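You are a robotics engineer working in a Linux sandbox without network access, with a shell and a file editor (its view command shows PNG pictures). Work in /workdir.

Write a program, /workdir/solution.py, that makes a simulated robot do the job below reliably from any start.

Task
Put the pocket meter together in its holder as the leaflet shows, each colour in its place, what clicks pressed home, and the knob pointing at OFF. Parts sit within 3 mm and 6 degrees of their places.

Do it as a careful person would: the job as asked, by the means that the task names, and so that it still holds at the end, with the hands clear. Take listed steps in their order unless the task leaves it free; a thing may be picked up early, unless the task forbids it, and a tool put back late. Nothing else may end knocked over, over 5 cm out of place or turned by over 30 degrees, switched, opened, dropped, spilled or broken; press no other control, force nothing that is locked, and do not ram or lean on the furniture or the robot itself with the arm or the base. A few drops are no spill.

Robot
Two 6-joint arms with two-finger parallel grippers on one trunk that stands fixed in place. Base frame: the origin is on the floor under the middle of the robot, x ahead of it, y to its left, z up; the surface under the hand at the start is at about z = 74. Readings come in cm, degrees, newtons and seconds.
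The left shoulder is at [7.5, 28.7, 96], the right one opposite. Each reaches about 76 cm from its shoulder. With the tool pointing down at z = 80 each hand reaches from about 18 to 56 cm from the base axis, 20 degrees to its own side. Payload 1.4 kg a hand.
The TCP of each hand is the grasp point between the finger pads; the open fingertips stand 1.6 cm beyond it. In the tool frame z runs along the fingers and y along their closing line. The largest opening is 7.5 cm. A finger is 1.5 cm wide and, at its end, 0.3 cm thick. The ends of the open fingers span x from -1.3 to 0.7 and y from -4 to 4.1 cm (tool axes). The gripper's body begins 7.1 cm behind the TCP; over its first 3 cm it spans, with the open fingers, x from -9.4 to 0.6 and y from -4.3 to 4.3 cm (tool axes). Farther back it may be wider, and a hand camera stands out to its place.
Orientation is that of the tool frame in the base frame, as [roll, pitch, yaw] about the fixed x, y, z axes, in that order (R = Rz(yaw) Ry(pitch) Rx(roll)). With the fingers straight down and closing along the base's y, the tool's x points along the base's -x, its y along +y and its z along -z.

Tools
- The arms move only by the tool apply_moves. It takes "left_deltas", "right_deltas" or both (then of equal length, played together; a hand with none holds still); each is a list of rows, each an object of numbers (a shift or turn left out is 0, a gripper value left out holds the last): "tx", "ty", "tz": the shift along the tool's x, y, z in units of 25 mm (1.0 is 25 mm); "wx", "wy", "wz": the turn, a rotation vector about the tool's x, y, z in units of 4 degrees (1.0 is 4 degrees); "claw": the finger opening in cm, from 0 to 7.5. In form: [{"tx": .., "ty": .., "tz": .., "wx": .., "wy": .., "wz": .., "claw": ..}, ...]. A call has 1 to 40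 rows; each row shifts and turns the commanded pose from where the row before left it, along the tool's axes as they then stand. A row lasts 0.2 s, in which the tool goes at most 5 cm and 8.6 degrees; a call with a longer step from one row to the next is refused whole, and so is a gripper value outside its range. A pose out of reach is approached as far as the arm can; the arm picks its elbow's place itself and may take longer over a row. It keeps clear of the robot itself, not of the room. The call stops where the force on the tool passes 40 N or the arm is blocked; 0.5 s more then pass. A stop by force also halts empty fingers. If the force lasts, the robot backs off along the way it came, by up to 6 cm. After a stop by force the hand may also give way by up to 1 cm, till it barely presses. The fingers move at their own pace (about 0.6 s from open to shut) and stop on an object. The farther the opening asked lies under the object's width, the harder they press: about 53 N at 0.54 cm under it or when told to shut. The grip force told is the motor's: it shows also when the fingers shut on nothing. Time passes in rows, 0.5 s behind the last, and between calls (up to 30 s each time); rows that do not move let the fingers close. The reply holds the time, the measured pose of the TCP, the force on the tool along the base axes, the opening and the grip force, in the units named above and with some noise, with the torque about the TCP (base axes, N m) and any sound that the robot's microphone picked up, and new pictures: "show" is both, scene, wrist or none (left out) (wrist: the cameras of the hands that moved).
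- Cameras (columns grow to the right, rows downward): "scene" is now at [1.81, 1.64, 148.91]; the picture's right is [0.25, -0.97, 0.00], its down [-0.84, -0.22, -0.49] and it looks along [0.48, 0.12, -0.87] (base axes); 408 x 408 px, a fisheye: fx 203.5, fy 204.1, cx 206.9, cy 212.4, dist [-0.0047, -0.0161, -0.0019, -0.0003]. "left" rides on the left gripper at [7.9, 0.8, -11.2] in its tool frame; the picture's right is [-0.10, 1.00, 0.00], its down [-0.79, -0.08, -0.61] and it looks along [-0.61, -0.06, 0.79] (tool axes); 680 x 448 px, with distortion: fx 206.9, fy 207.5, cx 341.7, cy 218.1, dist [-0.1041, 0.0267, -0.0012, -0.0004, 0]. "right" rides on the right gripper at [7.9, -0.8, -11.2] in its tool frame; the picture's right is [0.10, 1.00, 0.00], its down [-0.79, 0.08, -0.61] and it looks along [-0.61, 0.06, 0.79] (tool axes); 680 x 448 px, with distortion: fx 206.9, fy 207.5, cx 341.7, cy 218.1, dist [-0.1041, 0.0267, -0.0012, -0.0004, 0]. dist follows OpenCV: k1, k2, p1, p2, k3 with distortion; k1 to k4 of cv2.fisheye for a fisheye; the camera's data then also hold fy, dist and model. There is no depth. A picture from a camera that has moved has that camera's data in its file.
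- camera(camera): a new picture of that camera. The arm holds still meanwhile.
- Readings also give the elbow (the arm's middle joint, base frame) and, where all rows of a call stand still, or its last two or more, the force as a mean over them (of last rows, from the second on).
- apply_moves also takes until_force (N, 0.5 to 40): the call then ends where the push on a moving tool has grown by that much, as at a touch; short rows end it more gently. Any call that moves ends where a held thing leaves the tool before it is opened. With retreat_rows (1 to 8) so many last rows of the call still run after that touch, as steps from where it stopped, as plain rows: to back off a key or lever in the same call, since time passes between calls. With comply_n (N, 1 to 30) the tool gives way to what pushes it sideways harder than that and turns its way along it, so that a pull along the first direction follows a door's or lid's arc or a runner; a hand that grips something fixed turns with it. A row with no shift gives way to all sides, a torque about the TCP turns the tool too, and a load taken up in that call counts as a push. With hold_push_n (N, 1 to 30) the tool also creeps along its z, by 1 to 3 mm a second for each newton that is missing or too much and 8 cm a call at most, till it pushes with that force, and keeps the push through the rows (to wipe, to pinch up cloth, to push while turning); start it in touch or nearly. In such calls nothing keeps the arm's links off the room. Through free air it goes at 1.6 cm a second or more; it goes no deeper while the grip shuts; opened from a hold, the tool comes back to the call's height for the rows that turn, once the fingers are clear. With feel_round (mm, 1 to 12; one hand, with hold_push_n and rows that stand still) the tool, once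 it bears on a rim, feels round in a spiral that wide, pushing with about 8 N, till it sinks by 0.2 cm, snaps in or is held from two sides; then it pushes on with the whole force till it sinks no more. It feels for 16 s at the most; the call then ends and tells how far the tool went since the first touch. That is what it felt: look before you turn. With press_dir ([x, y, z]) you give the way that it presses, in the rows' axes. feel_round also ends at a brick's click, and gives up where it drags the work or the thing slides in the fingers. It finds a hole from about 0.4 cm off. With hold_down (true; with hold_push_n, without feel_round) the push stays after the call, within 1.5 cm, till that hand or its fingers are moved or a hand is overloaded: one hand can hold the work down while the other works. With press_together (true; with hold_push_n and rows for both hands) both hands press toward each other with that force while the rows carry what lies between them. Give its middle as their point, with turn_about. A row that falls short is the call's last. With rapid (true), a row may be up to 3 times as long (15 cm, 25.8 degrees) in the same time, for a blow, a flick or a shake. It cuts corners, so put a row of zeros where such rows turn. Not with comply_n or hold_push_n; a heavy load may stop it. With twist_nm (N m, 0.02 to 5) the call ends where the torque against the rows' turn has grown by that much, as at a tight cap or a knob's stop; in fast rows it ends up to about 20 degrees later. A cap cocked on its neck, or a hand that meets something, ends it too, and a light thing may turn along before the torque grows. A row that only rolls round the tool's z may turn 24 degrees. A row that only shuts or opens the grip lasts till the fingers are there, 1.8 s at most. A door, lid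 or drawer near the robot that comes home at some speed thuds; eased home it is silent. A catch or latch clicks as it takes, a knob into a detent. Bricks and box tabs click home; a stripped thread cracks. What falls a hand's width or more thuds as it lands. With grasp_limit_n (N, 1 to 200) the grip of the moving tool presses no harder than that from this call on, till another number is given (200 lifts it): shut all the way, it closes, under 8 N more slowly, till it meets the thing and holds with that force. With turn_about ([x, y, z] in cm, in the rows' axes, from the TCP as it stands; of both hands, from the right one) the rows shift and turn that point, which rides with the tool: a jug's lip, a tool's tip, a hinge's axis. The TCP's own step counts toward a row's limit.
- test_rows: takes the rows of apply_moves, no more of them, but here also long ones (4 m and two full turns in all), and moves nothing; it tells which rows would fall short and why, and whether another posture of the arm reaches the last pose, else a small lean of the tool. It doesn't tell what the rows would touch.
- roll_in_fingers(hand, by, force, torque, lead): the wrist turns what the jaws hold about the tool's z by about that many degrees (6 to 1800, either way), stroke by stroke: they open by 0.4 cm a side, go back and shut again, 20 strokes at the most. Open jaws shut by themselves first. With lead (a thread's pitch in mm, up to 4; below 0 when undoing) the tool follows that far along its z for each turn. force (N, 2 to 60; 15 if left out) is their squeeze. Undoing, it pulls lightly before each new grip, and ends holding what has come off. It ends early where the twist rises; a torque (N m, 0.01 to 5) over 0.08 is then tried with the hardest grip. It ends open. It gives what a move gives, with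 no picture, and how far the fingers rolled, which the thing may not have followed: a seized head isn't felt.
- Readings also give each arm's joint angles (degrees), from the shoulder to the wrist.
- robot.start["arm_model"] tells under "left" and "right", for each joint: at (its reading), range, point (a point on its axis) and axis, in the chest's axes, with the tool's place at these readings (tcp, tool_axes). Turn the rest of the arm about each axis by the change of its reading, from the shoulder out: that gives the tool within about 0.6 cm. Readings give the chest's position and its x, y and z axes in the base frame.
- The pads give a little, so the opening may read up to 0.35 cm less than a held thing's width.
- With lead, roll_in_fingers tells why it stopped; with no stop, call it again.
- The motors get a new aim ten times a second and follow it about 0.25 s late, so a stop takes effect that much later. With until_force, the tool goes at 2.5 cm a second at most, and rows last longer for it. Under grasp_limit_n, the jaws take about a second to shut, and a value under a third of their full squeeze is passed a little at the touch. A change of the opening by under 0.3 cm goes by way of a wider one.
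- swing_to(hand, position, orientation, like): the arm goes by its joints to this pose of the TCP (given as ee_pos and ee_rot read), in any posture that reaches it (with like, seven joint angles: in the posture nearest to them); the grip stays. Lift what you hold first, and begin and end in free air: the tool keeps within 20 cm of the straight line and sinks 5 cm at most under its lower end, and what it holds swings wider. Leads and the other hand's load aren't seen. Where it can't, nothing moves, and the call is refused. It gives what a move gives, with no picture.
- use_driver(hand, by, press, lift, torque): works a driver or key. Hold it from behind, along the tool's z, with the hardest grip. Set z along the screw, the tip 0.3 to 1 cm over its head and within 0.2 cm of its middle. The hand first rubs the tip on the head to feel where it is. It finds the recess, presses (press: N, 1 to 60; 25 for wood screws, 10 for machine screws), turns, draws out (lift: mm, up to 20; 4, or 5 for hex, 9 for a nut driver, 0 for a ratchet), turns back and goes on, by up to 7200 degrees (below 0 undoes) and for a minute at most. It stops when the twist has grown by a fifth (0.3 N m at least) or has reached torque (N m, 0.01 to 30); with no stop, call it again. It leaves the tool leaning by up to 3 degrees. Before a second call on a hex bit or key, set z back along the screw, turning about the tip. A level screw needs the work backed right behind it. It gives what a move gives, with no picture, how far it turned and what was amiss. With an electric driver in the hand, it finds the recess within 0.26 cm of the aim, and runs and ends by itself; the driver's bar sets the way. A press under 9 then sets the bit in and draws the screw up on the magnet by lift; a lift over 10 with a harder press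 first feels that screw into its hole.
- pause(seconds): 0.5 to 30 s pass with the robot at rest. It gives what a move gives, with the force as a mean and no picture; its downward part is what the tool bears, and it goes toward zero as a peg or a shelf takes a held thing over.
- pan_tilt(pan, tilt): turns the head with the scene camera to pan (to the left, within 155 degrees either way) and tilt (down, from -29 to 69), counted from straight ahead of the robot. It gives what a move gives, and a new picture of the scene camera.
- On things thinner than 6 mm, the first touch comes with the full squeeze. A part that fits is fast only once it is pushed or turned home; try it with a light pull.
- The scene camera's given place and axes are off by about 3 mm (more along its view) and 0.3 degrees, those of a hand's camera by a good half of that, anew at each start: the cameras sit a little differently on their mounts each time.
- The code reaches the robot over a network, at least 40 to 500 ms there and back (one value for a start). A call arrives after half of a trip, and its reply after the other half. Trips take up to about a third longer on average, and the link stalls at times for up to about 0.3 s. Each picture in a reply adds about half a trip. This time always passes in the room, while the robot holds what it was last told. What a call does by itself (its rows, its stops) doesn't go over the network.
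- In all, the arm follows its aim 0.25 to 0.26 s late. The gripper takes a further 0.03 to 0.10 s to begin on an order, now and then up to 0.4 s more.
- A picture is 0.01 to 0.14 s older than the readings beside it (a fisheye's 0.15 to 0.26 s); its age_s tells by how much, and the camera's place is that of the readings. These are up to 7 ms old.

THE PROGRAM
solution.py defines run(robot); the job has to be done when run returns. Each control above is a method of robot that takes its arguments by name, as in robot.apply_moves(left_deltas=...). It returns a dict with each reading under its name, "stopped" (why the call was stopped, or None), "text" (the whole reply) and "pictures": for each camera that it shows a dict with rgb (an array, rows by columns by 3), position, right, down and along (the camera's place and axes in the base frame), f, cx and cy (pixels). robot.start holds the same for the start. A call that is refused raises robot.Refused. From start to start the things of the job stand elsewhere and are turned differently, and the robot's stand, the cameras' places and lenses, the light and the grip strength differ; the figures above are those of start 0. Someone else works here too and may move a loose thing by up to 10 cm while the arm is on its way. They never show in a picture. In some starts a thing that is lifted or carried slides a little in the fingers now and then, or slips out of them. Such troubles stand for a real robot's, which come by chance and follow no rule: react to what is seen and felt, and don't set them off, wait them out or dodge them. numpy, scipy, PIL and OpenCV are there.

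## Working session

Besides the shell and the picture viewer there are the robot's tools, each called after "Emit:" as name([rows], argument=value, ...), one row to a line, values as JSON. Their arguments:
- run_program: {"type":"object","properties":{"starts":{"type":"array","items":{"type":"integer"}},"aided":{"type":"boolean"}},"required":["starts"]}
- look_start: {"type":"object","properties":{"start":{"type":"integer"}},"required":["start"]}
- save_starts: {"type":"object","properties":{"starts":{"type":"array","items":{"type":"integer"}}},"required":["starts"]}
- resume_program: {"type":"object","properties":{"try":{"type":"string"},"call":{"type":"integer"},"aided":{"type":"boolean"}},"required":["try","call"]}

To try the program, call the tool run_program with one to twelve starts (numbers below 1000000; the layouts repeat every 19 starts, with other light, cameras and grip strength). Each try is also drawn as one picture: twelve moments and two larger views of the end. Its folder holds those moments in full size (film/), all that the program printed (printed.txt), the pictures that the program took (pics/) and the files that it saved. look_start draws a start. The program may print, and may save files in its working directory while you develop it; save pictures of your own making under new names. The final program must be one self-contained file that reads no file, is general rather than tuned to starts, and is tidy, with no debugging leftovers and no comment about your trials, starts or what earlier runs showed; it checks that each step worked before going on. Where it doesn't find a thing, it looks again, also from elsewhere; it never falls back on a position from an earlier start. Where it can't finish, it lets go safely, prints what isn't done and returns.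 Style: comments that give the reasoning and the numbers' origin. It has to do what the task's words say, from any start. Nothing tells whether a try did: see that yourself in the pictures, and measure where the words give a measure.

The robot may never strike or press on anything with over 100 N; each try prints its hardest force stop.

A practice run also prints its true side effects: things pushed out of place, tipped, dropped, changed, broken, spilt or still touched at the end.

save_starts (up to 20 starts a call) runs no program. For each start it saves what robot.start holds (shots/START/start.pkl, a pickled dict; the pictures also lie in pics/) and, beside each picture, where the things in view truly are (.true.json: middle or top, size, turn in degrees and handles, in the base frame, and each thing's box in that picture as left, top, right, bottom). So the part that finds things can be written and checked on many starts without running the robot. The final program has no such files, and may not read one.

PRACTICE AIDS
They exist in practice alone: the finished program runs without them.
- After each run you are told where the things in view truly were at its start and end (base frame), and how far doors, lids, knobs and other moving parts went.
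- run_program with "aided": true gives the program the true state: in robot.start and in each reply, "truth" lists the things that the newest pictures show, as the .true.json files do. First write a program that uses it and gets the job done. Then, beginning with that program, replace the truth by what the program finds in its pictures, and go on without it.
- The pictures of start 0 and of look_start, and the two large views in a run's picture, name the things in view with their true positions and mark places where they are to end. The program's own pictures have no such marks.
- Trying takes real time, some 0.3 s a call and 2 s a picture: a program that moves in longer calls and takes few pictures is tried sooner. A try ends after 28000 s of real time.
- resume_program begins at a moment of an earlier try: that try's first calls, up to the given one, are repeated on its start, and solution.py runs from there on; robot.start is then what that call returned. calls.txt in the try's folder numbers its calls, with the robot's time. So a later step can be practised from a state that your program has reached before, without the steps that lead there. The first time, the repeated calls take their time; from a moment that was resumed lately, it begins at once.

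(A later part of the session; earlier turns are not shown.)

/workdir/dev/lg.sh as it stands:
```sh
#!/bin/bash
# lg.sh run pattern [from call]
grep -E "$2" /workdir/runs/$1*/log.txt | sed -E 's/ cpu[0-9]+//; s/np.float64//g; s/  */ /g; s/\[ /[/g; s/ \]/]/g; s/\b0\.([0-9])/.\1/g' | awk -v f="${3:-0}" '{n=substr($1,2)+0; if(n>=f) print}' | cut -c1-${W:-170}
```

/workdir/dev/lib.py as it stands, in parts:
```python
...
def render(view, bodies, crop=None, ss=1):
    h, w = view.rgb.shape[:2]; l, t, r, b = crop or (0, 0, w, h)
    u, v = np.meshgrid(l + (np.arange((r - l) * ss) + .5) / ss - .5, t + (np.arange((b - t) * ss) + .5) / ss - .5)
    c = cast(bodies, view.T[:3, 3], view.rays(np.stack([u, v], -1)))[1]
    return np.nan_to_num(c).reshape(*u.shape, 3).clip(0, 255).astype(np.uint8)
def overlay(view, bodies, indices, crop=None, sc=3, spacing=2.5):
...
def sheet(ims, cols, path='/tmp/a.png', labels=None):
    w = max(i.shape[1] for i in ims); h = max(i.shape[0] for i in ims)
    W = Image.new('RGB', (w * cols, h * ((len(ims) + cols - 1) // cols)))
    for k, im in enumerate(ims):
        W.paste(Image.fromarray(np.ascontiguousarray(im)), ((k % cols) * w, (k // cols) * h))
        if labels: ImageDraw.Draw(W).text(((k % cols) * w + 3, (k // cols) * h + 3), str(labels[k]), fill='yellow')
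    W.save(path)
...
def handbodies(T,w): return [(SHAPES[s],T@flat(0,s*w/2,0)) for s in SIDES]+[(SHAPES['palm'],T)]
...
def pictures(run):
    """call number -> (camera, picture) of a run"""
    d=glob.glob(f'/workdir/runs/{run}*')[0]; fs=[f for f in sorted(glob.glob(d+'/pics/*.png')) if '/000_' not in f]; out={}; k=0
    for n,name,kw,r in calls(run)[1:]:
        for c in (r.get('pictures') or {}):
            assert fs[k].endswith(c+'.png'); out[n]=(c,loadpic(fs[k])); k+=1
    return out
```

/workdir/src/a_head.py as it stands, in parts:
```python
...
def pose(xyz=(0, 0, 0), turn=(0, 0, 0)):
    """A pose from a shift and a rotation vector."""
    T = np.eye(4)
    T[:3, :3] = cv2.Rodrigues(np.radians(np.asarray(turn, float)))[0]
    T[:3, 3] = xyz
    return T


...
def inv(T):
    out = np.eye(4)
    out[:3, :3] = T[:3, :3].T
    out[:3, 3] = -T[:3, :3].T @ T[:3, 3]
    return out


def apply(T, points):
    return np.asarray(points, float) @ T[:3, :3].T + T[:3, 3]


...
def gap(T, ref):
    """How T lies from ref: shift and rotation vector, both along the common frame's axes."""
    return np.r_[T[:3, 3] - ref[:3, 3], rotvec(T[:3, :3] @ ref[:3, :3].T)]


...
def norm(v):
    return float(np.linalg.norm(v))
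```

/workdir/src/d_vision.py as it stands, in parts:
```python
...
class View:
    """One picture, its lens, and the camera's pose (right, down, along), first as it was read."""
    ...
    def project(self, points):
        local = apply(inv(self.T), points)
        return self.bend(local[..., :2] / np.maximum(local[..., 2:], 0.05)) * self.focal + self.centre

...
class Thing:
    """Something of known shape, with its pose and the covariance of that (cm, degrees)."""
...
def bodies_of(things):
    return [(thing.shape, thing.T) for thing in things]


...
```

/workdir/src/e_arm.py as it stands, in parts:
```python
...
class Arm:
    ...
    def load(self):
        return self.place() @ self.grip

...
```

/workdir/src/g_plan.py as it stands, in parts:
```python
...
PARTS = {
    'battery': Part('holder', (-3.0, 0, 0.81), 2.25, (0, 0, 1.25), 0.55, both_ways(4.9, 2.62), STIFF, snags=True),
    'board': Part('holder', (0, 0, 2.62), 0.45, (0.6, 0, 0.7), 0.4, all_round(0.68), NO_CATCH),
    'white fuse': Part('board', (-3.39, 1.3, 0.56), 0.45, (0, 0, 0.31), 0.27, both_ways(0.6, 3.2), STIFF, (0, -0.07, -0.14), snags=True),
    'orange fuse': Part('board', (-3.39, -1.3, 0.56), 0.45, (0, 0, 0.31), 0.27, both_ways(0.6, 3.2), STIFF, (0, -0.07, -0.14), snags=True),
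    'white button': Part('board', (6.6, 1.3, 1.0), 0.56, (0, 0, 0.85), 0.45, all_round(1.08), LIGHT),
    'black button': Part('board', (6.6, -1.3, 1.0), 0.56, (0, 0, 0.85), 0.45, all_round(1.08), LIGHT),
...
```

View /tmp/a.png

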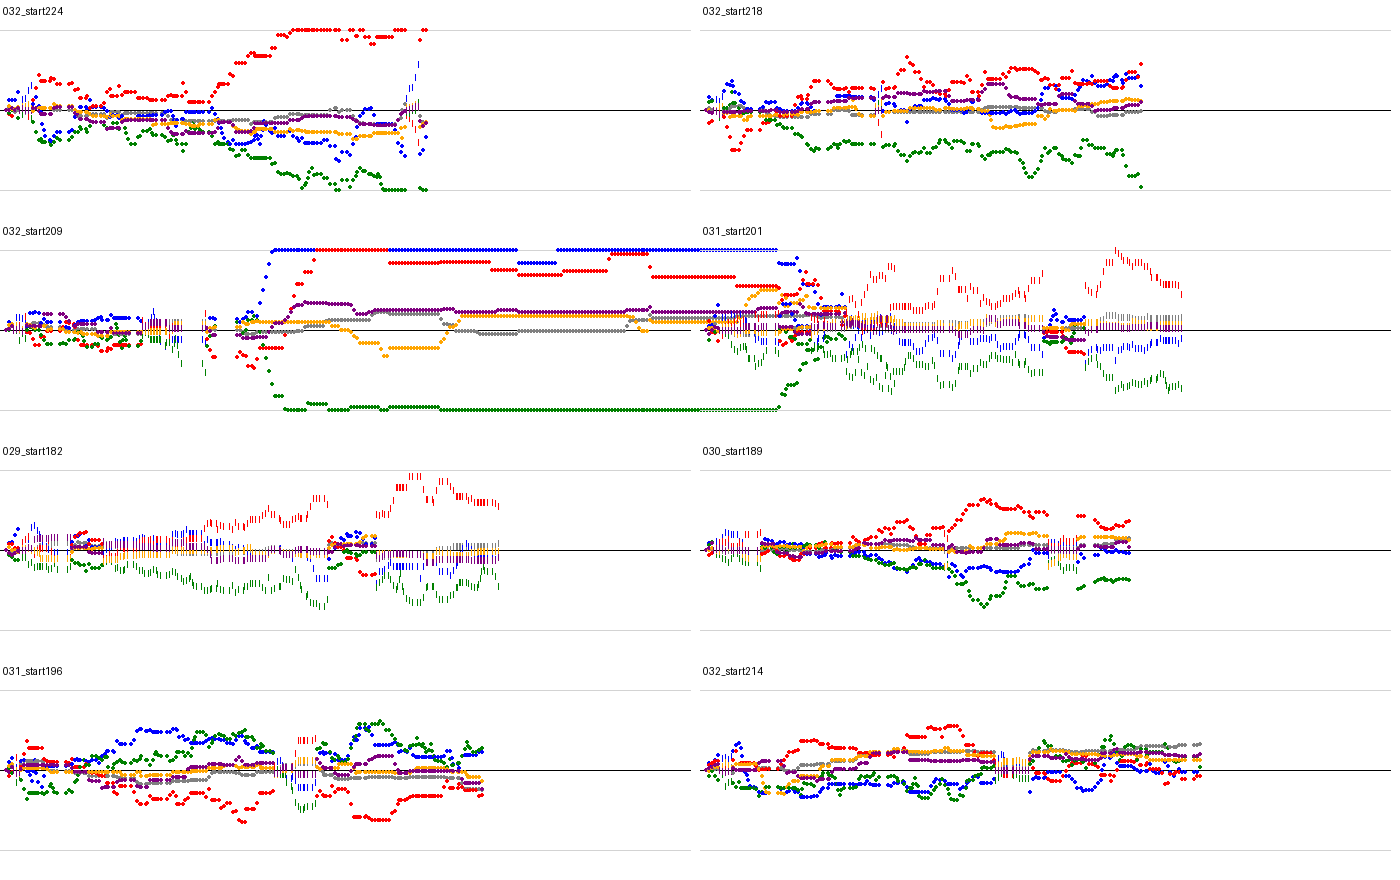

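```bash
cd /workdir && W=190 dev/lg.sh 032_start209 'PLAN|press|SEAT|  in |height|BACK|RESTORE|CAME|INTERR|shut|review|SLID|grip' 95 | head -64
```

```text
[98 220s] review seated board .46 .49 [-0. 0. -0. .32 -.4 -.18]
[108 237s] shut .49 .6 27.9
[109 237s] review seated board .46 .47 [.02 -.01 -.01 .2 -.38 -.3]
[109 237s] grip slip [-.07 0. -.06 -0. -.52 0.] fit [.04 .01 -0. .07 -.37 .05] dz [-.09 -.02 -.05 -.54 -.4 .1]
[114 247s] review seated board .48 .48 [-.03 -.01 .02 .67 -.43 -.2]
[120 255s] review seated board .46 .46 [-.06 -.01 .04 .43 -.27 -.11]
[121 259s] in [.01 .01 .16 -.19 .6 -.12] [-2.9, -1.8, 5.5] .49 False
[122 261s] press7 [-.11 -.04 .02 -.31 .9 .03] [.6, .8, 9.2] .49 False
[123 261s] review seated board .44 .45 [-.07 -0. .03 .73 -.49 -.13]
[123 261s] height .28
[124 264s] press12 [-.19 -.1 -.17 -.43 1.14 .12] [-.2, .3, 14.2] .49 False
[125 266s] press17 [-.32 -.23 -.63 -.83 1.54 .12] [-1.8, -2.0, 19.5] .49 False
[127 270s] press3 [.26 -.14 -.1 -.58 .42 -.36] [-11.3, -4.7, 3.0] .49 False
[128 271s] press17 [-.2 -.32 -.61 -.95 1.58 .05] [-.6, 1.5, 18.8] .49 False
[130 275s] press3 [-.54 -.01 -.31 -.76 1.72 .45] [5.3, -.5, 9.2] .49 False
[131 277s] press17 [-.62 -.11 -.61 -1. 1.92 .45] [.6, -.3, 19.1] .49 False
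[132 278s] press22 [-.79 -.3 -.94 -1.36 2.25 .44] [-.2, -.7, 23.5] .49 False
[136 284s] review seated board .5 .54 [-.13 -.01 .04 .16 -.02 .01]
[136 284s] review seated orange fuse .47 .61 [-.02 -.01 .14 .01 -3.65 .09]
[136 284s] SEAT orange fuse False .45 99 [.05 0. .05 -0. .07 -.06] .61 [.07 -.01 .21 .24 -4.85 -.04]
[136 284s] NOT SEATED orange fuse
[136 284s] PLAN orange fuse True ('left', (1.0), 'yaw', 0, 0, 'lean', 16, 1.0, -.07, array([45.9, 7.1, 77.4]))
[144 307s] shut .5 .6 28.0
[145 307s] grip slip [.12 0. .06 0. .17 0.] fit [-.04 0. 0. .01 .09 -.03] dz [-0. -.07 .03 .03 .07 -0.]
[146 310s] press7 [0. -.04 -.08 -.03 -5.98 -1.15] [1.0, -.4, 9.8] .5 False
[147 311s] press12 [-.07 -.03 -.22 -.01 -5.79 -1.18] [1.3, -.4, 13.9] .5 False
[148 313s] press17 [-.19 .01 -.37 .08 -5.46 -1.22] [.9, -.1, 19.8] .5 False
[150 316s] press3 [.5 .12 .11 .29 -6.97 -.8] [-8.4, 3.0, 4.6] .5 False
[151 318s] press17 [.17 .06 -.35 .05 -6.02 -.84] [.1, -.3, 18.2] .5 False
[153 321s] press3 [-.11 -.15 -.11 -.01 -5.69 -1.24] [5.1, .3, 8.5] .5 False
[154 323s] press17 [-.26 -.04 -.46 .25 -5.39 -1.34] [1.3, -.5, 18.7] .5 False
[155 325s] press22 [-.39 .05 -.63 .37 -5.19 -1.34] [.1, -.2, 23.2] .5 False
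[159 330s] SEAT orange fuse False .53 103 [.09 -.01 .08 0. .1 -.65] .74 [.11 .01 .36 -.07 -5.63 -.93]
[159 330s] NOT SEATED orange fuse
[159 330s] PLAN orange fuse False ('left', (.3), 'yaw', 359, 315, 'lean', 8, 1.0, 0, array([33.2, 2.5, 74.]))
[166 369s] shut .5 .6 25.3
[167 369s] grip slip [-.04 0. -.03 -0. .34 0.] fit [.05 .01 -0. .04 -.74 .08] dz [-.06 -.01 .02 -.01 -.73 -.09]
[170 376s] review seated board .09 .13 [0. .06 .06 -.63 1.74 -.03]
[170 376s] review seated white fuse .13 .17 [.05 .06 .28 -.16 .01 2.41]
[172 382s] review seated board .09 .13 [-.02 .09 -.01 -1.52 -.4 -.17]
[172 382s] review seated white fuse .04 .19 [.01 .09 .08 -.18 -.09 .69]
[174 386s] review seated board .1 .13 [-.01 .07 -0. -2.07 -.45 -.04]
[174 386s] review seated white fuse .05 .13 [.01 .07 .09 -.14 -.14 .5]
[176 390s] review seated board .11 .12 [-.01 .05 -.02 -1.71 -.42 .11]
[176 390s] review seated white fuse .14 .37 [-.01 .1 -.04 -.21 -.52 -1.49]
[178 394s] review seated board .12 .12 [-0. .01 .05 -.73 -1.28 -.16]
[178 394s] review seated white fuse .3 .38 [-.01 .05 -.07 -.1 -.34 -.35]
[180 399s] review seated board .1 .11 [0. .04 -.05 -.66 -.47 .34]
[180 399s] review seated white fuse .31 .27 [.02 .05 .12 -.13 -.23 -1.2]
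[182 403s] review seated board .11 .11 [.01 .03 .05 -.55 .37 .32]
[182 403s] review seated white fuse .3 .29 [.01 .02 .06 -.08 -.18 -.92]
[183 408s] in [.59 -.52 1.46 -.35 -.29 -.27] [-5.0, 4.3, 17.3] .51 False
[185 410s] review seated board .12 .11 [-.03 .02 .01 -.33 -.27 .22]
[185 410s] review seated white fuse .31 .33 [-.01 -.01 -.12 .02 -.24 -.72]
[187 413s] review seated board .12 .12 [-.01 -0. -.02 -.53 -.22 .01]
[187 413s] review seated white fuse .32 .32 [0. -.02 -.02 0. -.04 -1.73]
[189 417s] review seated board .11 .11 [-0. .04 -.04 -.18 -.26 .35]
[189 417s] review seated white fuse .35 .39 [-.01 -.02 -.08 .02 -.62 -1.22]
[191 420s] review seated board .11 .12 [.01 .03 .04 -.29 -1.1 -.08]
[191 420s] review seated white fuse .34 .35 [-.01 0. -.1 -.03 -.41 -1.66]
[193 424s] review seated board .12 .11 [-.01 .02 -0. -1.04 -.58 .28]
[193 424s] review seated white fuse .31 .35 [-.01 -.01 -.08 .01 -.24 -.52]
[195 427s] review seated board .11 .12 [.01 -.03 .05 -.55 -1.09 -.44]
[195 427s] review seated white fuse .32 .32 [-.01 -.02 -.09 .04 .01 .45]
```

```bash
cd /workdir && export OMP_NUM_THREADS=1 OPENBLAS_NUM_THREADS=1; python - <<'E'
exec(open('/workdir/dev/lib.py').read())
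p=pictures('032_start209'); ns=[n for n in p if 118<n<175]; print(ns)
ims=[]; ns=[120,123,136,141,145,159,167,170,174]
ns=[min(p,key=lambda k:abs(k-n)) for n in ns]
for n in ns:
    im=p[n][1]['rgb'][::-1,::-1][262-50:262+90,340-70:340+70]; ims.append(cv2.resize(im,(450,450),interpolation=cv2.INTER_CUBIC))
sheet(ims,3,labels=ns)
E
W=190 dev/lg.sh 032_start209 'PLAN|SEAT|  in |height|press|look' 30 | head -44 | grep -v 'look.*{}'
```

```text
[120, 123, 136, 139, 141, 145, 159, 161, 163, 167, 170, 172, 174]
[34 101s] in [-.07 .01 .34 .83 .82 -.02] [-3.9, 1.2, 6.1] 2.56 False
[35 103s] press7 [-.14 .06 .09 .96 1. -.12] [-1.0, .6, 9.4] 2.56 False
[36 103s] height .39
[37 106s] press12 [-.21 .08 -.36 1.07 1.21 .1] [-.2, -.5, 13.6] 2.56 True
[41 111s] SEAT battery True .88 142 [-.02 -.02 .04 .04 .01 -.43] .88 [-.04 -.01 .03 2.47 .81 -.79]
[41 111s] PLAN board True ('left', (.1), 'yaw', 352, 345, 'lean', 16, 1.0, 0, array([49.2, 8.4, 76.6]))
[58 146s] in [-.03 -.01 -.13 .18 .23 .24] [-4.6, 2.1, 5.3] .76 False
[59 146s] height .06
[62 152s] SEAT board False .81 639 [-.01 -0. .08 -.05 .19 .09] .81 [-.02 -0. .1 -.07 .26 .05]
[62 152s] PLAN white fuse True ('left', (5.1), 'yaw', 4, 0, 'lean', 30, 1.0, 0, array([45.8, 9.7, 77.3]))
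[86 194s] in [.02 .01 .15 .16 -2.74 -.53] [-3.5, 2.7, 6.0] .51 False
[87 196s] press7 [-.12 -.04 -.09 .01 -2.32 -.71] [.5, -.6, 8.8] .51 False
[88 196s] height .18
[89 200s] press12 [-.24 -.02 -.45 .02 -1.99 -.42] [1.3, -1.1, 13.6] .51 True
[93 205s] SEAT white fuse True .76 91 [-.03 0. -.04 0. -.04 .37] .75 [-.04 .01 -.03 -.03 -1.06 .41]
[93 205s] PLAN orange fuse True ('right', (5.1), 'yaw', 4, 0, 'lean', 30, 1.0, 0, array([45.9, 7.1, 77.2]))
[98 220s] look right doubt 2.23 score .68 off [.07 -.08 -.04 -.07 -.05 -.01] {'orange fuse': (.55, 112), 'board': (.46, 287)}
[109 237s] look right doubt 1.24 score .66 off [-.06 .1 -.03 .07 .02 .06] {'board': (.46, 282)}
[114 247s] look right doubt 1.62 score .68 off [-0. -.02 -.05 -.07 -.01 .13] {'board': (.48, 339)}
[120 255s] look right doubt 1.12 score .68 off [-0. 0. .01 -.03 -.02 -.01] {'board': (.46, 339)}
[121 259s] in [.01 .01 .16 -.19 .6 -.12] [-2.9, -1.8, 5.5] .49 False
[122 261s] press7 [-.11 -.04 .02 -.31 .9 .03] [.6, .8, 9.2] .49 False
```

View /tmp/a.png

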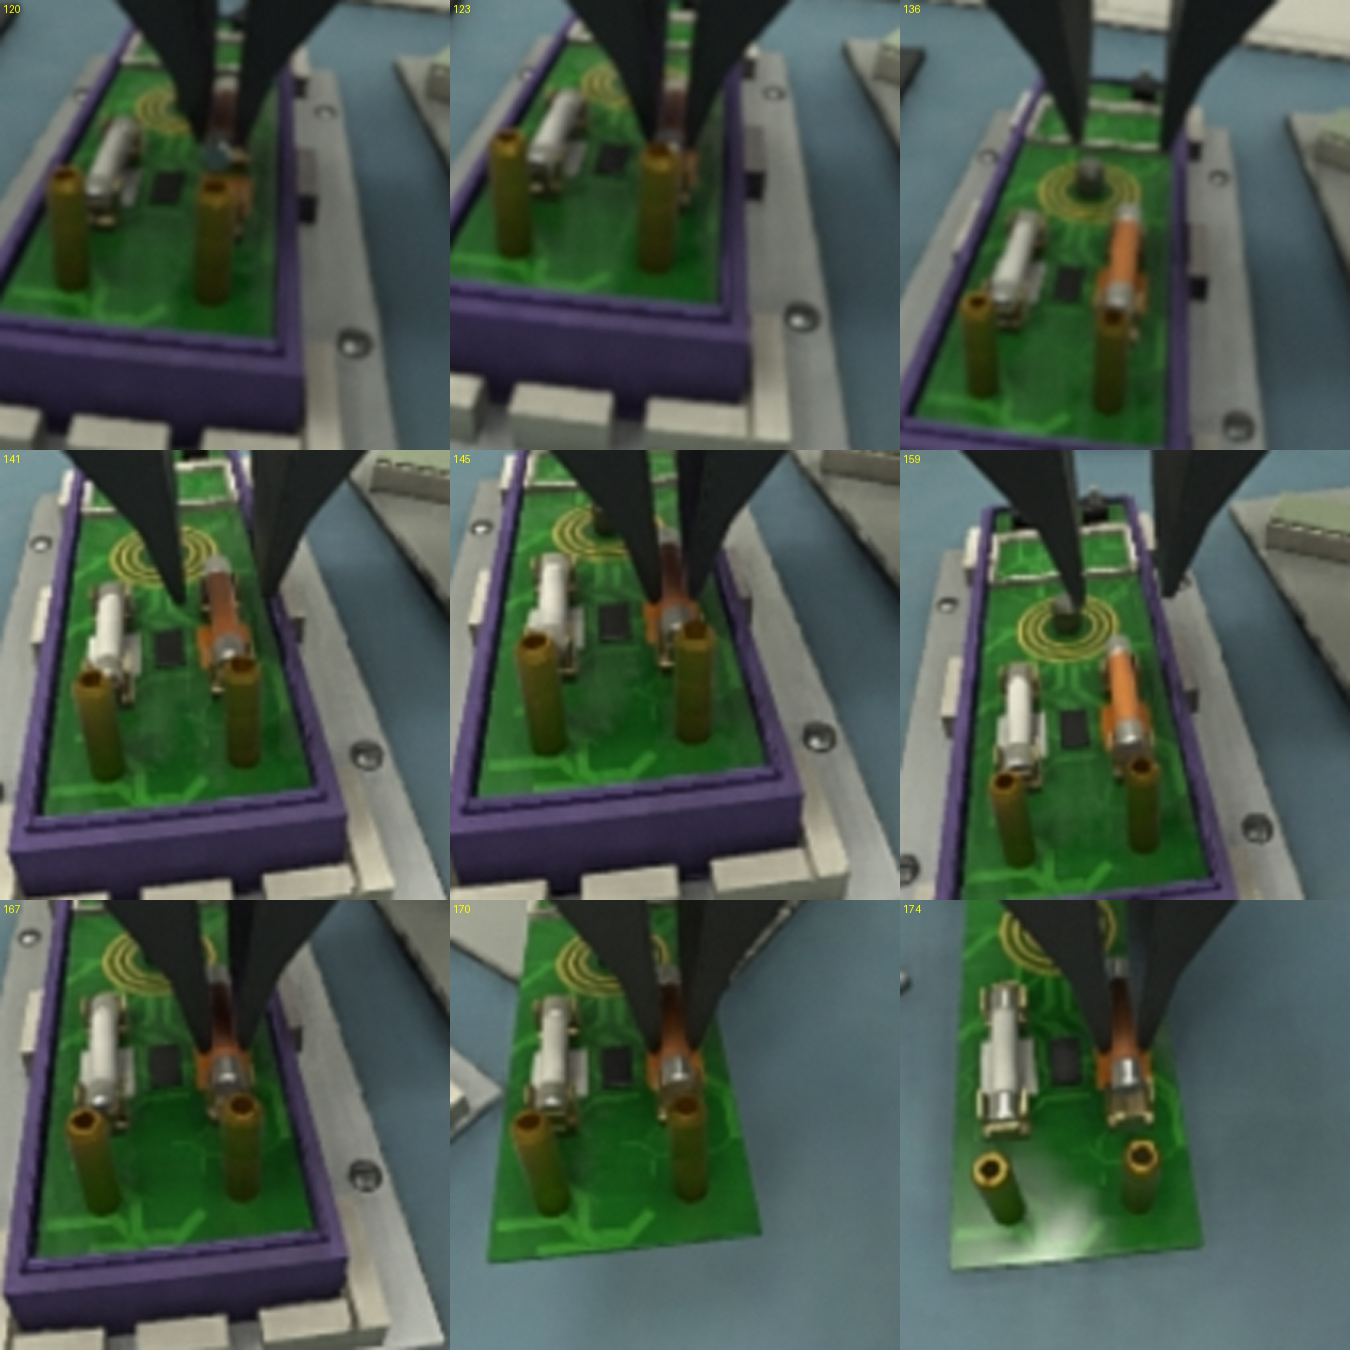

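```bash
cd /workdir && cat dev/fuses.py; export OMP_NUM_THREADS=1; python dev/fuses.py fuse | tail -75 | cut -c1-150
```

```text
import glob,re,sys
for d in sorted(glob.glob('/workdir/runs/02[3-9]*')+glob.glob('/workdir/runs/0[3-9]*')):
    cur=None; out=[]
    for l in open(d+'/log.txt'):
        m=re.search(r"PLAN (.*?) (True|False) \('(.).*?\(([\d.]+)\).*'yaw', (\d+), (\d+), 'lean', (-?\d+), \S+ (\S+),",l)
        if m:
            cur=None
            if sys.argv[1] in m[1] and m[2]=='True': cur=[f'{m[1][0]}{m[3]} y{m[6]} l{m[7]} s{m[8]}']; out.append(cur)
        if cur is None: continue
        m=re.search(r"\] +(in|press\d+) \[(.*?)\].* (True|False)",l)
        if m:
            g=m[2].split(); cur.append((f"in({10*float(g[0]):.1f},{10*float(g[1]):.1f},{10*float(g[2]):.1f})" if m[1]=='in' else m[1][5:])+'*'*(m[3]=='True'))
        m=re.search(r"height (\S+)",l)
        if m: cur.append(f'h{10*float(m[1]):.1f}')
        m=re.search(r"SEAT .*? (True|False) \S+ \d+ \[.*?\] \S+ \[(.*?)\]",l)
        if m and len(cur)>1 and not cur[-1].startswith('S'): g=list(map(float,m[2].split())); cur.append(f'S{10*g[0]:.1f},{10*g[2]:.1f}')
    for c in out: print(d.split('/')[-1].replace('_start','/'),' '.join(c))
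028/163 wr y0 l8 s-0.1 in(-1.1,-0.5,1.6) 7* S-0.5,-0.1
028/163 or y0 l8 s-0.1 in(-0.8,0.2,1.4) 7* S-0.4,-0.8
028/164 wl y0 l8 s0 in(-0.4,0.4,1.0) 7* S-0.4,-0.3
028/164 or y0 l0 s-0.1 in(-0.5,-0.6,1.1) 7* S-0.5,-0.6
028/166 wl y0 l-12 s-0.2 in(-0.9,0.3,1.6) 7 h2.4 12 17* S-0.1,-0.4
028/166 ol y0 l-12 s-0.2
028/166 ol y0 l-12 s-0.2
028/166 ol y0 l-12 s-0.2
028/166 ol y0 l-12 s-0.2
028/166 ol y0 l-12 s-0.2
028/166 ol y0 l-12 s-0.2
029/182 wr y0 l30 s0 in(0.2,0.7,1.9) 7* S-0.2,0.0
029/182 or y0 l30 s0 in(0.6,-0.4,1.5) 7* S-0.2,-0.4
029/183 wl y0 l0 s-0.14 in(-1.5,0.1,1.8) 7* S-0.4,-0.3
029/183 or y359 l0 s-0.14 in(-0.7,-0.0,1.1) 7 h1.8 12* S-0.1,0.0
029/185 wl y0 l8 s-0.14 in(0.2,0.3,1.7) 7* S0.1,-0.2
029/185 ol y0 l8 s-0.14 in(-0.2,0.3,1.8) 7* S-0.1,-0.3
030/186 wl y0 l8 s-0.14 in(0.1,-0.1,4.3) 7 h4.5 12 17 3 17 3 17 22 S1.5,2.8
030/186 wl y0 l16 s0 7 12 17 3 17 3 17 22 S0.3,2.1
030/186 wl y358 l24 s-0.14 7 12 17 3 17 3 17 22 S-0.1,-0.5
030/186 ol y0 l16 s-0.14 in(-0.2,0.0,1.8) 7* S-0.4,-0.9
030/187 wl y359 l0 s-0.14 in(-0.5,0.0,1.7) 7 h-0.2 12 17 3 17 3 17* S-0.5,-0.4
030/187 ol y359 l0 s-0.14 in(0.5,0.1,3.0) 7* S0.4,-0.1
030/189 wl y0 l0 s-0.14 in(-0.8,-0.3,2.4) 7* S-0.3,0.2
030/189 ol y0 l8 s-0.14 in(-0.9,0.6,1.3) 7 h0.7 12* S-0.6,-0.7
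030/192 wl y0 l0 s-0.14 in(-0.9,0.5,-0.1) 7 h1.0 12 17 3 17* S0.4,1.2
030/192 or y0 l8 s-0.07 in(-0.7,-0.3,1.7) 7 h1.1 12* S-0.4,-0.7
030/204 wl y0 l8 s-0.14 in(-0.8,0.3,1.6) 7* S-0.3,-0.7
030/204 ol y0 l8 s-0.14 in(-0.2,0.6,1.9) 7 h2.3 12* S-0.0,-0.4
031/193 wl y0 l8 s-0.14 in(-1.2,0.6,1.1) 7 h2.2 12* S-0.4,-0.3
031/193 ol y0 l8 s-0.14 in(-0.3,0.2,1.0) 7* S-0.1,0.2
031/196 wl y0 l8 s-0.14 in(-0.4,0.6,1.6) 7* S-0.5,-0.4
031/196 ol y0 l8 s-0.14 in(-1.1,0.3,1.2) 7* S-0.5,-0.7
031/198 wl y0 l30 s0 in(-0.4,0.4,1.1) 7* S0.2,-0.2
031/198 ol y0 l30 s0 in(0.2,-0.1,1.2) 7* S-0.3,-0.5
031/200 wr y0 l30 s0 in(-0.4,0.9,0.6) 7 h0.9 12* S0.1,-0.4
031/200 or y0 l30 s0 in(0.1,-0.3,1.3) 7* S-0.3,-0.3
031/201 wr y1 l30 s0 in(0.4,-0.1,1.7) 7* S-0.1,0.2
031/201 or y1 l30 s0 in(0.6,-0.2,1.7) 7* S-0.1,-0.5
031/205 wl y0 l8 s-0.14 in(0.7,0.0,3.7) in(0.5,0.0,3.9) in(0.4,-0.5,3.9) S-0.3,2.7
031/205 wl y359 l16 s0 7* S0.1,-0.4
031/205 ol y0 l16 s0 in(0.1,0.6,3.5) 7 h3.5 12 17* S-0.2,-0.0
032/209 wl y0 l30 s0 in(0.2,0.1,1.5) 7 h1.8 12* S-0.4,-0.3
032/209 or y0 l30 s0 in(0.1,0.1,1.6) 7 h2.8 12 17 3 17 3 17 22 S0.7,2.1
032/209 ol y0 l16 s-0.07 7 12 17 3 17 3 17 22 S1.1,3.6
032/209 ol y0 l24 s-0.07
032/209 or y0 l30 s0
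032/209 or y0 l30 s0
032/209 or y0 l30 s0
032/209 or y0 l30 s0
032/209 or y0 l30 s0
032/209 or y0 l30 s0
032/210 wl y0 l8 s-0.14 in(-0.2,-0.6,2.8) 7* S0.1,0.6
032/210 or y0 l8 s-0.14
032/210 or y0 l8 s-0.14
032/210 or y0 l36 s0
032/210 or y0 l8 s-0.14 in(-0.1,-0.4,2.2) 7* S-0.0,0.1
032/213 wl y359 l0 s-0.14 in(-0.4,0.5,1.6) 7* S-0.6,-0.4
032/213 ol y359 l0 s-0.14 in(-0.4,0.8,1.2) 7 h0.5 12 17 3 17 3 17 22 S-0.3,-0.7
032/213 ol y358 l24 s-0.07 7* S-0.3,-0.5
032/214 wl y0 l30 s0 in(0.7,0.1,0.8) 7* S0.1,0.4
032/214 ol y0 l30 s0 in(0.5,0.0,0.6) 7 h0.8 12* S-0.4,-0.9
032/216 wr y0 l30 s0 in(-0.5,0.4,1.8) 7* S-0.4,-0.8
032/216 or y0 l30 s0 in(-0.0,-0.8,1.0) 7 h1.4 12* S-0.1,-0.1
032/218 wl y0 l16 s-0.14 in(-0.7,-0.0,1.1) 7 h1.4 12* S-0.3,-0.3
032/218 ol y0 l30 s0 in(0.8,0.4,-0.2) 7 h1.4 12* S-0.3,-0.3
032/222 wl y0 l30 s0
032/222 wl y0 l24 s-0.07
032/222 wl y0 l36 s0
032/222 wl y0 l16 s-0.14
032/222 wl y0 l8 s-0.14
032/222 wl y0 l41 s0
032/222 wl y0 l30 s0
032/224 wl y0 l8 s-0.14 in(0.1,0.5,4.5) 7 h4.8 in(0.5,0.1,3.9) 7 h4.7 in(0.4,0.5,4.4) 7* S-0.0,0.1
032/224 ol y0 l8 s-0.14 in(-0.9,0.3,2.8) 7* S-0.1,-0.5
```

```bash
cd /workdir && python dev/fuses.py battery | cut -c1-130 | tail -42; W=150 dev/lg.sh 030_start186 'PLAN white f|press|SEAT white f' 75 | head -34
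```

```text
025/153 bl y270 l-6 s0 in(-0.9,-0.1,3.8) 7 h4.1 12 17 3 17 3 17* S-0.2,1.9
025/165 br y90 l41 s0 in(-0.7,0.0,3.9) 7 h5.1 12* S0.5,0.3
026/154 br y90 l8 s0 in(-0.9,-0.4,3.7) 7 h4.3 12 17* S-0.2,-0.4
026/155 bl y270 l8 s0 in(-1.2,0.1,2.7) 7 h4.0 12 17* S-0.3,0.6
026/158 bl y270 l16 s0 in(-0.6,-0.6,3.2) 7* S-0.4,2.2
026/172 br y90 l8 s0 in(-0.4,0.2,3.5) 7* S-0.3,0.9
027/159 br y90 l16 s0
027/159 br y90 l16 s0 in(-0.6,-0.4,3.4) 7* S-0.3,0.8
027/161 bl y270 l16 s0
027/161 bl y270 l8 s0 in(-0.3,-0.2,3.3) 7 h4.0 12* S-0.4,1.3
027/174 bl y270 l8 s0 in(-1.4,0.8,3.5) 7 h4.9 12* S-0.4,1.1
027/177 bl y270 l16 s0 in(-1.1,-0.5,2.5) 7 h3.4 12* S-0.3,0.9
028/162 bl y270 l8 s0 in(-0.5,-0.5,4.5) 7 h4.5 12 17* S-0.3,2.9
028/162 bl y269 l8 s0 7 12 17 3 17 3 17 22 S-0.9,1.5
028/163 br y90 l30 s0 in(1.0,0.1,5.0) 7 h4.8 12* S0.5,1.6
028/164 br y90 l8 s0 in(-1.6,-0.7,3.8) 7 h4.6 12* S-0.1,0.2
028/166 br y90 l16 s0 in(-0.9,0.1,3.9) 7 h4.3 12 17* S0.2,0.7
029/182 br y90 l30 s0 in(-1.4,-1.0,4.3) 7 h4.7 12 17* S-0.3,0.4
029/183 br y90 l8 s0 in(-0.5,-0.2,3.4) 7* S-0.1,0.1
029/185 br y90 l16 s0 in(-0.5,0.2,3.2) 7 h3.2 12* S-0.4,1.2
030/186 bl y270 l8 s0 in(0.8,-0.0,4.4) 7 h4.4 12* S0.4,0.9
030/187 br y90 l8 s0 in(-0.5,0.1,3.5) 7 h4.1 12 17 3 17 3 17 22 S-0.5,-0.4
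030/187 br y90 l8 s0
030/187 br y90 l16 s0 7 12 17 3 17 3 17 22 S-0.4,-0.2
030/189 br y90 l16 s0 in(0.1,-0.6,4.0) 7 h4.0 12* S-0.2,0.6
030/192 br y90 l8 s0 in(1.1,0.2,3.8) 7 h4.1 12 17* S0.1,0.6
030/204 br y90 l16 s0 in(0.3,0.1,3.2) 7 h3.6 12* S0.4,0.9
031/193 bl y270 l8 s0 in(-0.9,0.1,2.4) 7 h3.6 12* S-0.2,1.9
031/196 bl y270 l16 s0 in(0.5,-0.6,3.6) 7 h4.1 12* S0.2,1.4
031/198 bl y270 l30 s0 in(-0.6,-0.4,3.4) 7 h3.8 12* S-0.3,0.4
031/200 bl y270 l8 s0 in(-0.4,-0.2,4.0) 7 h4.3 12* S-0.1,1.7
031/201 br y91 l30 s0
031/201 br y91 l30 s0 in(1.2,0.3,4.4) 7 h4.5 12* S0.5,0.8
031/205 bl y270 l8 s0 in(1.3,-0.7,3.9) 7 h4.3 12* S0.3,1.9
032/209 bl y270 l16 s0 in(-0.7,0.1,3.4) 7 h3.9 12* S-0.4,0.3
032/210 br y90 l8 s0 in(0.9,-0.5,3.8) 7 h4.2 12* S0.2,0.9
032/213 bl y270 l8 s0 in(-0.8,-0.2,4.2) 7 h3.9 12* S-0.0,1.8
032/214 bl y270 l36 s0 in(-0.4,-1.4,3.4) 7 h3.6 12* S-0.3,1.0
032/216 br y90 l16 s0 in(-1.0,-0.7,4.5) 7 h4.0 12* S0.2,1.1
032/218 bl y270 l16 s0 in(-0.9,-0.6,3.4) 7 h4.0 12* S-0.3,0.9
032/222 br y90 l41 s0 in(-2.0,0.5,3.5) 7 h4.2 12* S0.2,1.0
032/224 bl y270 l8 s0 in(1.2,-0.2,3.7) 7 h4.7 12* S0.2,2.0
[85 184s] press7 [-.03 .07 .32 .32 -.18 -.37] [-.7, -.1, 10.9] .52 False
[87 188s] press12 [-.03 .09 .02 .36 -.14 -.07] [-1.7, -.3, 14.0] .52 False
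[88 189s] press17 [-.07 .11 -.08 .43 -.03 -.07] [-.3, .0, 21.0] .52 False
[90 192s] press3 [.36 -.03 .14 .27 -.67 .04] [-8.4, .9, 5.0] .52 False
[91 194s] press17 [.14 .03 -.1 .36 -.17 -.07] [-2.1, .1, 20.1] .52 False
[93 197s] press3 [-.38 .02 .08 .19 1.02 -.26] [4.7, .1, 7.0] .52 False
[94 199s] press17 [-.21 .1 -.1 .52 .54 -.12] [1.7, -.3, 19.6] .52 False
[95 201s] press22 [-.29 .17 -.46 .71 .73 -.11] [-.5, -.2, 24.6] .53 False
[99 206s] SEAT white fuse False .69 103 [.11 .01 .07 -0. .09 -.01] .81 [.15 .01 .28 .11 -5.37 .03]
[99 206s] PLAN white fuse True ('left', (.6), 'yaw', 0, 0, 'lean', 16, 1.0, 0, array([45.7, 14.5, 77.5]))
[110 225s] press7 [.04 -.03 .08 -.33 -6.37 -.21] [-1.5, .2, 10.5] .53 False
[111 227s] press12 [-.03 -.03 -.03 -.32 -6.18 -.34] [-1.7, -.3, 15.3] .53 False
[112 229s] press17 [-.19 .04 -.19 -.23 -5.98 -.34] [-.9, .9, 20.9] .53 False
[114 232s] press3 [.51 -.05 .14 -.37 -7.39 -.01] [-8.8, 1.0, 1.9] .53 False
[115 234s] press17 [.11 -.01 -.15 -.26 -6.3 -.25] [-3.7, -.2, 20.7] .53 False
[117 237s] press3 [-.08 -.08 -.05 -.4 -5.88 -.41] [5.1, 1.0, 10.1] .53 False
[118 238s] press17 [-.32 .05 -.28 -.08 -5.56 -.4] [.8, .8, 20.4] .53 False
[119 240s] press22 [-.41 .1 -.46 .07 -5.32 -.5] [-1.0, 1.0, 24.4] .53 False
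[123 245s] SEAT white fuse False .6 97 [.03 -.01 .04 0. -.01 -.79] .69 [.03 .01 .21 -.13 3.95 -1.86]
[123 245s] PLAN white fuse True ('left', (1.8), 'yaw', 358, 358, 'lean', 24, 1.0, -.14, array([45.6, 14.5, 77.4]))
[131 259s] press7 [-.04 .02 .11 .17 -2.43 -.29] [.1, 1.1, 10.7] .5 False
[132 260s] press12 [-.13 .02 .02 .11 -2.3 -.33] [-.4, .5, 15.4] .5 False
[133 262s] press17 [-.27 .08 -.07 .25 -2.01 -.34] [-.6, .2, 19.3] .5 False
[135 265s] press3 [2.65 -.37 1.14 -.73 -7.73 .84] [-2.7, .7, 2.1] .5 False
[136 268s] press17 [2.93 -.22 -.24 -.94 -8.72 1.17] [.9, -.2, 1.0] .49 False
[138 270s] press3 [2.44 -.14 -.31 -.64 -7.33 .78] [11.2, .3, .7] .49 False
[139 272s] press17 [2.94 -.2 -.21 -.83 -8.64 1.21] [1.6, -.5, -.1] .49 False
[140 275s] press22 [2.86 -.19 -.32 -.8 -8.4 1.16] [1.3, .0, 2.8] .49 False
[144 279s] SEAT white fuse False .3 109 [-.02 -.03 -.03 .01 0. .93] .35 [-.01 .12 -.05 .07 1.93 .26]
[162 313s] press7 [-.15 -0. -.2 .21 .52 -.09] [-.3, -.2, 11.4] .5 True
```

```bash
cd /workdir && export OMP_NUM_THREADS=1 OPENBLAS_NUM_THREADS=1; UPTO=146 python dev/replay.py 032_start209; python - <<'E'
exec(open('/workdir/dev/lib.py').read())
L=pickle.load(open('/tmp/looks_032_start209.pkl','rb'))
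ims=[]
for n,d in L.items():
    if n>58 and 'board' in d['things']:
        g=gap(inv(d['things']['holder'][0])@d['things']['board'][0],pose((0,0,2.62)))
        print(n,d['side'],g.round(2), d['held'], d['held'] and d['grip'][:3,3].round(2))
for n in (120,136,141):
    d=L[n]; v=View(dict(d['pic'],rgb=d['rgb'])); v.T=d['T']
    th=[Thing(k,T) for k,(T,s) in d['things'].items()]
    b=bodies_of(th)+handbodies(v.T@inv(d['mount']),d['width'])
    names=[t.name for t in th]
    c=v.project(apply(d['things']['board'][0],(-3.4,0,0))).astype(int); crop=(c[0]-75,c[1]-80,c[0]+75,c[1]+80)
    ims+=[overlay(v,b,[names.index('board'),names.index('holder')],crop,3)]
sheet(ims,3)
E
```

```text
AssertionError((146, 'apply_moves', 'apply_moves'))
032_start209 41
62 left [-0.02 -0.    0.09  0.04  0.23  0.08] None None
64 left [-0.01 -0.02  0.06 -0.02  0.09  0.14] None None
66 left [-0.   -0.02  0.06 -0.03  0.07  0.18] None None
70 left [-0.   -0.03  0.05 -0.02  0.07  0.18] white fuse [0.37 0.   1.72]
73 left [ 0.   -0.02  0.05 -0.03  0.06  0.17] white fuse [ 0.3  -0.    1.73]
75 left [-0.   -0.02  0.05 -0.02  0.06  0.18] white fuse [ 0.29 -0.01  1.73]
85 left [-0.   -0.02  0.05 -0.02  0.05  0.22] white fuse [ 0.24 -0.    1.64]
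88 left [-0.01 -0.03  0.06 -0.01  0.04  0.16] white fuse [ 0.25 -0.    1.64]
93 left [ 0.   -0.03  0.06 -0.    0.03  0.07] None None
96 right [ 0.01 -0.04  0.05  0.01  0.01  0.06] None None
98 right [ 0.01 -0.04  0.05  0.02  0.    0.08] None None
109 right [ 0.02 -0.04  0.05  0.02 -0.01  0.06] orange fuse [0.31 0.   1.61]
112 right [ 0.02 -0.03  0.05  0.03 -0.01 -0.1 ] orange fuse [0.35 0.01 1.6 ]
114 right [ 0.02 -0.03  0.05  0.04 -0.01 -0.14] orange fuse [0.36 0.01 1.6 ]
120 right [ 0.02 -0.03  0.06  0.05 -0.01 -0.19] orange fuse [0.36 0.01 1.6 ]
123 right [ 0.02 -0.02  0.06  0.06 -0.02 -0.27] orange fuse [0.36 0.01 1.6 ]
136 right [-0.   -0.02  0.06  0.07  0.   -0.25] None None
139 left [-0.07 -0.03  0.06  0.1   0.01 -0.15] None None
141 left [-0.08 -0.03  0.06  0.1   0.01 -0.11] None None
145 left [-0.07 -0.04  0.06  0.12  0.02 -0.  ] orange fuse [0.27 0.   1.73]
```

View /tmp/a.png

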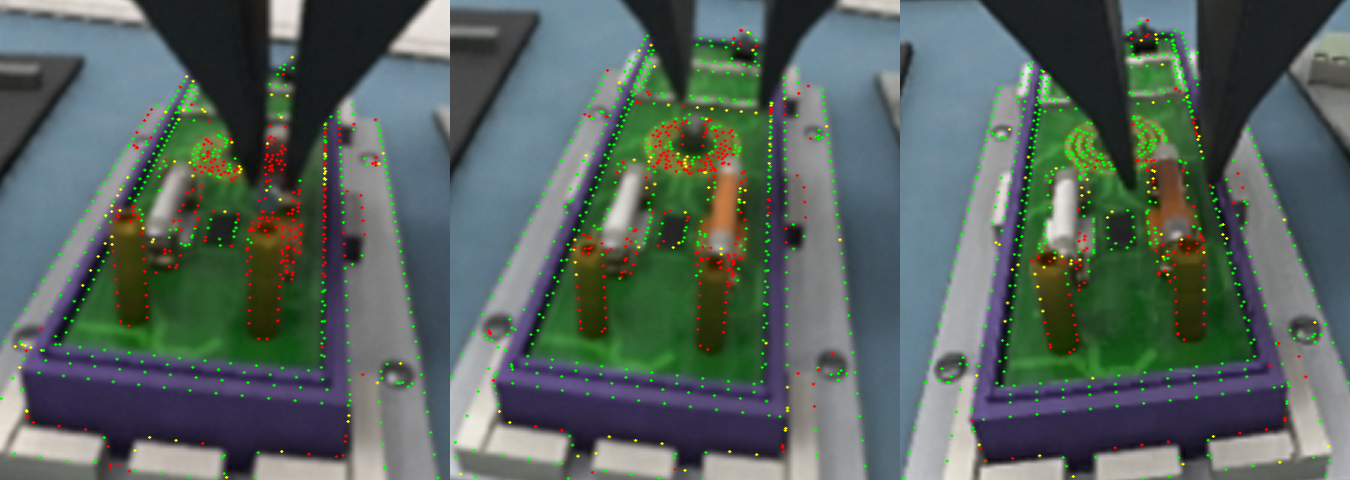

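```bash
cd /workdir && export OMP_NUM_THREADS=1 OPENBLAS_NUM_THREADS=1; W=200 dev/lg.sh 032_start216 'PLAN white b|SEAT white b|NOT|find white b|  in |press' 100 | tail -9; UPTO=175 python dev/replay.py 032_start216; python - <<'E'
exec(open('/workdir/dev/lib.py').read())
L=pickle.load(open('/tmp/looks_032_start216.pkl','rb'))
ims=[]
ns=[n for n,d in L.items() if 'white button' in d['things'] and norm(gap(d['things']['white button'][0],d['things']['board'][0]@PARTS['white button'].seat)[:3])<.5]; print(ns, list(L)[-6:])
for n in ns[:1]:
    d=L[n]; v=View(dict(d['pic'],rgb=d['rgb'])); v.T=d['T']
    th=[Thing(k,T) for k,(T,s) in d['things'].items()]
    b=bodies_of(th)+handbodies(v.T@inv(d['mount']),d['width'])
    names=[t.name for t in th]
    c=v.project(apply(d['things']['white button'][0],(0,0,.7))).astype(int); crop=(c[0]-40,c[1]-40,c[0]+40,c[1]+40)
    ims+=[overlay(v,b,[],crop,5),overlay(v,b,[names.index('white button')],crop,5),cv2.resize(render(v,b,crop,2),(400,400))[::-1,::-1]]
sheet(ims,3)
E
```

```text
[116 257s] in [-0. -.08 .1 -.55 .03 -.02] [-4.7, -4.2, 4.7] .54 False
[117 259s] press7 [-.15 -.14 -.09 -.66 .36 .14] [.1, .9, 8.8] .54 False
[119 265s] press12 [-.26 -.23 -.29 -.87 .6 .05] [1.1, 1.0, 15.5] .54 True
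[123 270s] PLAN white button True ('right', (4.3), 'yaw', 15, 30, 'lean', 36, 1.0, 0, array([56.1, 5.3, 77.7]))
[148 315s] in [.05 .02 -.24 -.29 .48 .03] [-7.7, -4.3, 5.2] .99 True
[151 319s] SEAT white button True .24 83 [-.03 -0. -.03 0. -.01 0.] .26 [-.06 .02 -.03 1.07 1.52 -.05]
[151 319s] NOT SEATED, missing white button
[154 332s] find white button merit .23 score .74 26 [59.48 4.34 74.] -.0 .01 [[.23, .74]]
Failure('no arm can take it from where it lies')
032_start216 47Traceback (most recent call last):
  File "<stdin>", line 4, in <module>
KeyError: 'board'
```

View /tmp/a.png

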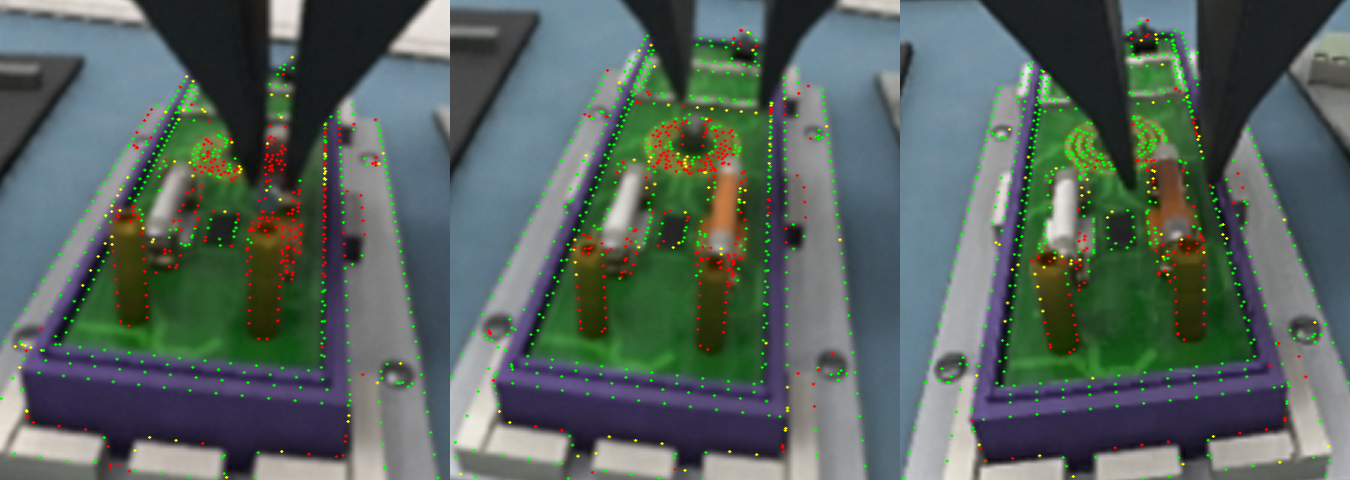

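```bash
cd /workdir && W=170 dev/lg.sh 032_start210 'find .*(fuse|battery)|review .*fuse|PLAN (batt|or|white f)|  down|shut' | head -40
```

```text
[16 52s] find battery merit .66 score .83 174 [47.58 -7.72 74.8] 158.83 .08 [[.66, .83], [.54, .42], [.46, .25], [.4, .26], [.4, .27]]
[16 52s] find orange fuse merit .52 score .69 67 [30.13 -5.57 75.9] -3.69 .0 [[.52, .69], [.47, .72]]
[16 52s] find white fuse merit .57 score .68 59 [29.75 -9.44 75.77] -3.43 .01 [[.57, .68], [.48, .63]]
[20 74s] PLAN battery False ('right', (1.0), 'yaw', 339, 75, 'lean', 8, 1.0, 0, array([41.2, -7.2, 74.8]))
[25 97s] down [.24 .05 .19 .18 -.32 .06]
[27 101s] shut 4.78 4.9 26.7
[31 110s] review orange fuse .41 .69 [.16 -.04 -0. -0. -.02 -4.3]
[37 122s] PLAN battery True ('right', (1.0), 'yaw', 346, 90, 'lean', 8, 1.0, 0, array([40.1, 3.3, 74.8]))
[39 129s] review orange fuse .06 .5 [-.15 .19 -0. 0. .01 -.1]
[39 129s] find orange fuse nothing
[39 129s] review white fuse .3 .51 [-.01 .17 -0. -0. -0. -6.96]
[39 129s] find white fuse merit .1 score .52 98 [35.13 -.24 75.48] -1.32 .01 [[.1, .52]]
[42 140s] down [-.16 .01 -.2 -.18 .29 .09]
[48 150s] shut 2.58 2.62 21.2
[71 206s] down [-.07 -.04 .06 .02 .21 .04]
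[72 207s] shut .78 .68 31.5
[94 253s] find white fuse merit .44 score .78 59 [29.72 -9.46 75.76] -3.95 .01 [[.44, .78], [.42, .77]]
[94 253s] PLAN white fuse True ('left', (7.5), 'yaw', 356, 0, 'lean', 8, 1.0, -.14, array([39.7, 4.7, 77.2]))
[100 274s] down [-.03 .12 -.02 .32 .11 -.02]
[102 277s] shut .52 .6 28.2
[119 314s] find orange fuse merit .24 score 1.0 15 [41.1 -10.03 74.79] 166.08 .0 [[.41, .76], [.4, .76], [.24, 1.0]]
[119 314s] PLAN orange fuse True ('right', (4.3), 'yaw', 346, 0, 'lean', 8, 1.0, -.14, array([39.7, 2. , 77.2]))
[121 319s] review orange fuse .02 .02 [0. 0. 0. 0. 0. 0.]
[121 319s] find orange fuse merit .25 score .66 11 [47.69 -8.55 74.79] 19.27 .0 [[.25, .66]]
[121 319s] PLAN orange fuse True ('right', (4.0), 'yaw', 19, 0, 'lean', 8, 1.0, -.14, array([39.7, 2. , 77.2]))
[123 326s] review orange fuse .03 .08 [-.01 -.23 -0. 0. 0. -5.55]
[123 326s] find orange fuse nothing
[125 330s] find orange fuse merit .11 score .98 9 [55.27 3.55 73.99] 57.65 .0 [[.11, .0], [.11, .98]]
[125 330s] PLAN orange fuse True ('right', (7.2), 'yaw', 58, 0, 'lean', 36, 1.0, 0, array([39.7, 2. , 77.2]))
[127 335s] review orange fuse .01 .01 [0. 0. 0. 0. 0. 0.]
[127 335s] find orange fuse merit .1 score .05 227 [49.88 -7.28 85.81] 73.66 .01 [[.1, .05]]
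[129 342s] find orange fuse merit .11 score .55 35 [56.14 11.05 79.38] 58.15 .01 [[.11, .55]]
[131 346s] find orange fuse merit .5 score .68 65 [30.15 -5.53 75.76] -4.06 .01 [[.5, .66], [.5, .68]]
[131 346s] PLAN orange fuse True ('right', (7.4), 'yaw', 356, 0, 'lean', 8, 1.0, -.14, array([39.7, 2. , 77.2]))
[136 359s] down [-.09 -.21 -.16 -.24 .08 .47]
[140 366s] shut .52 .6 27.6
[157 403s] down [-.16 -.07 -.02 -.16 .09 .03]
[159 406s] shut 1.0 1.08 28.1
[175 449s] down [.04 -.02 .04 -.06 .1 .05]
[176 451s] shut .98 1.08 30.1
```

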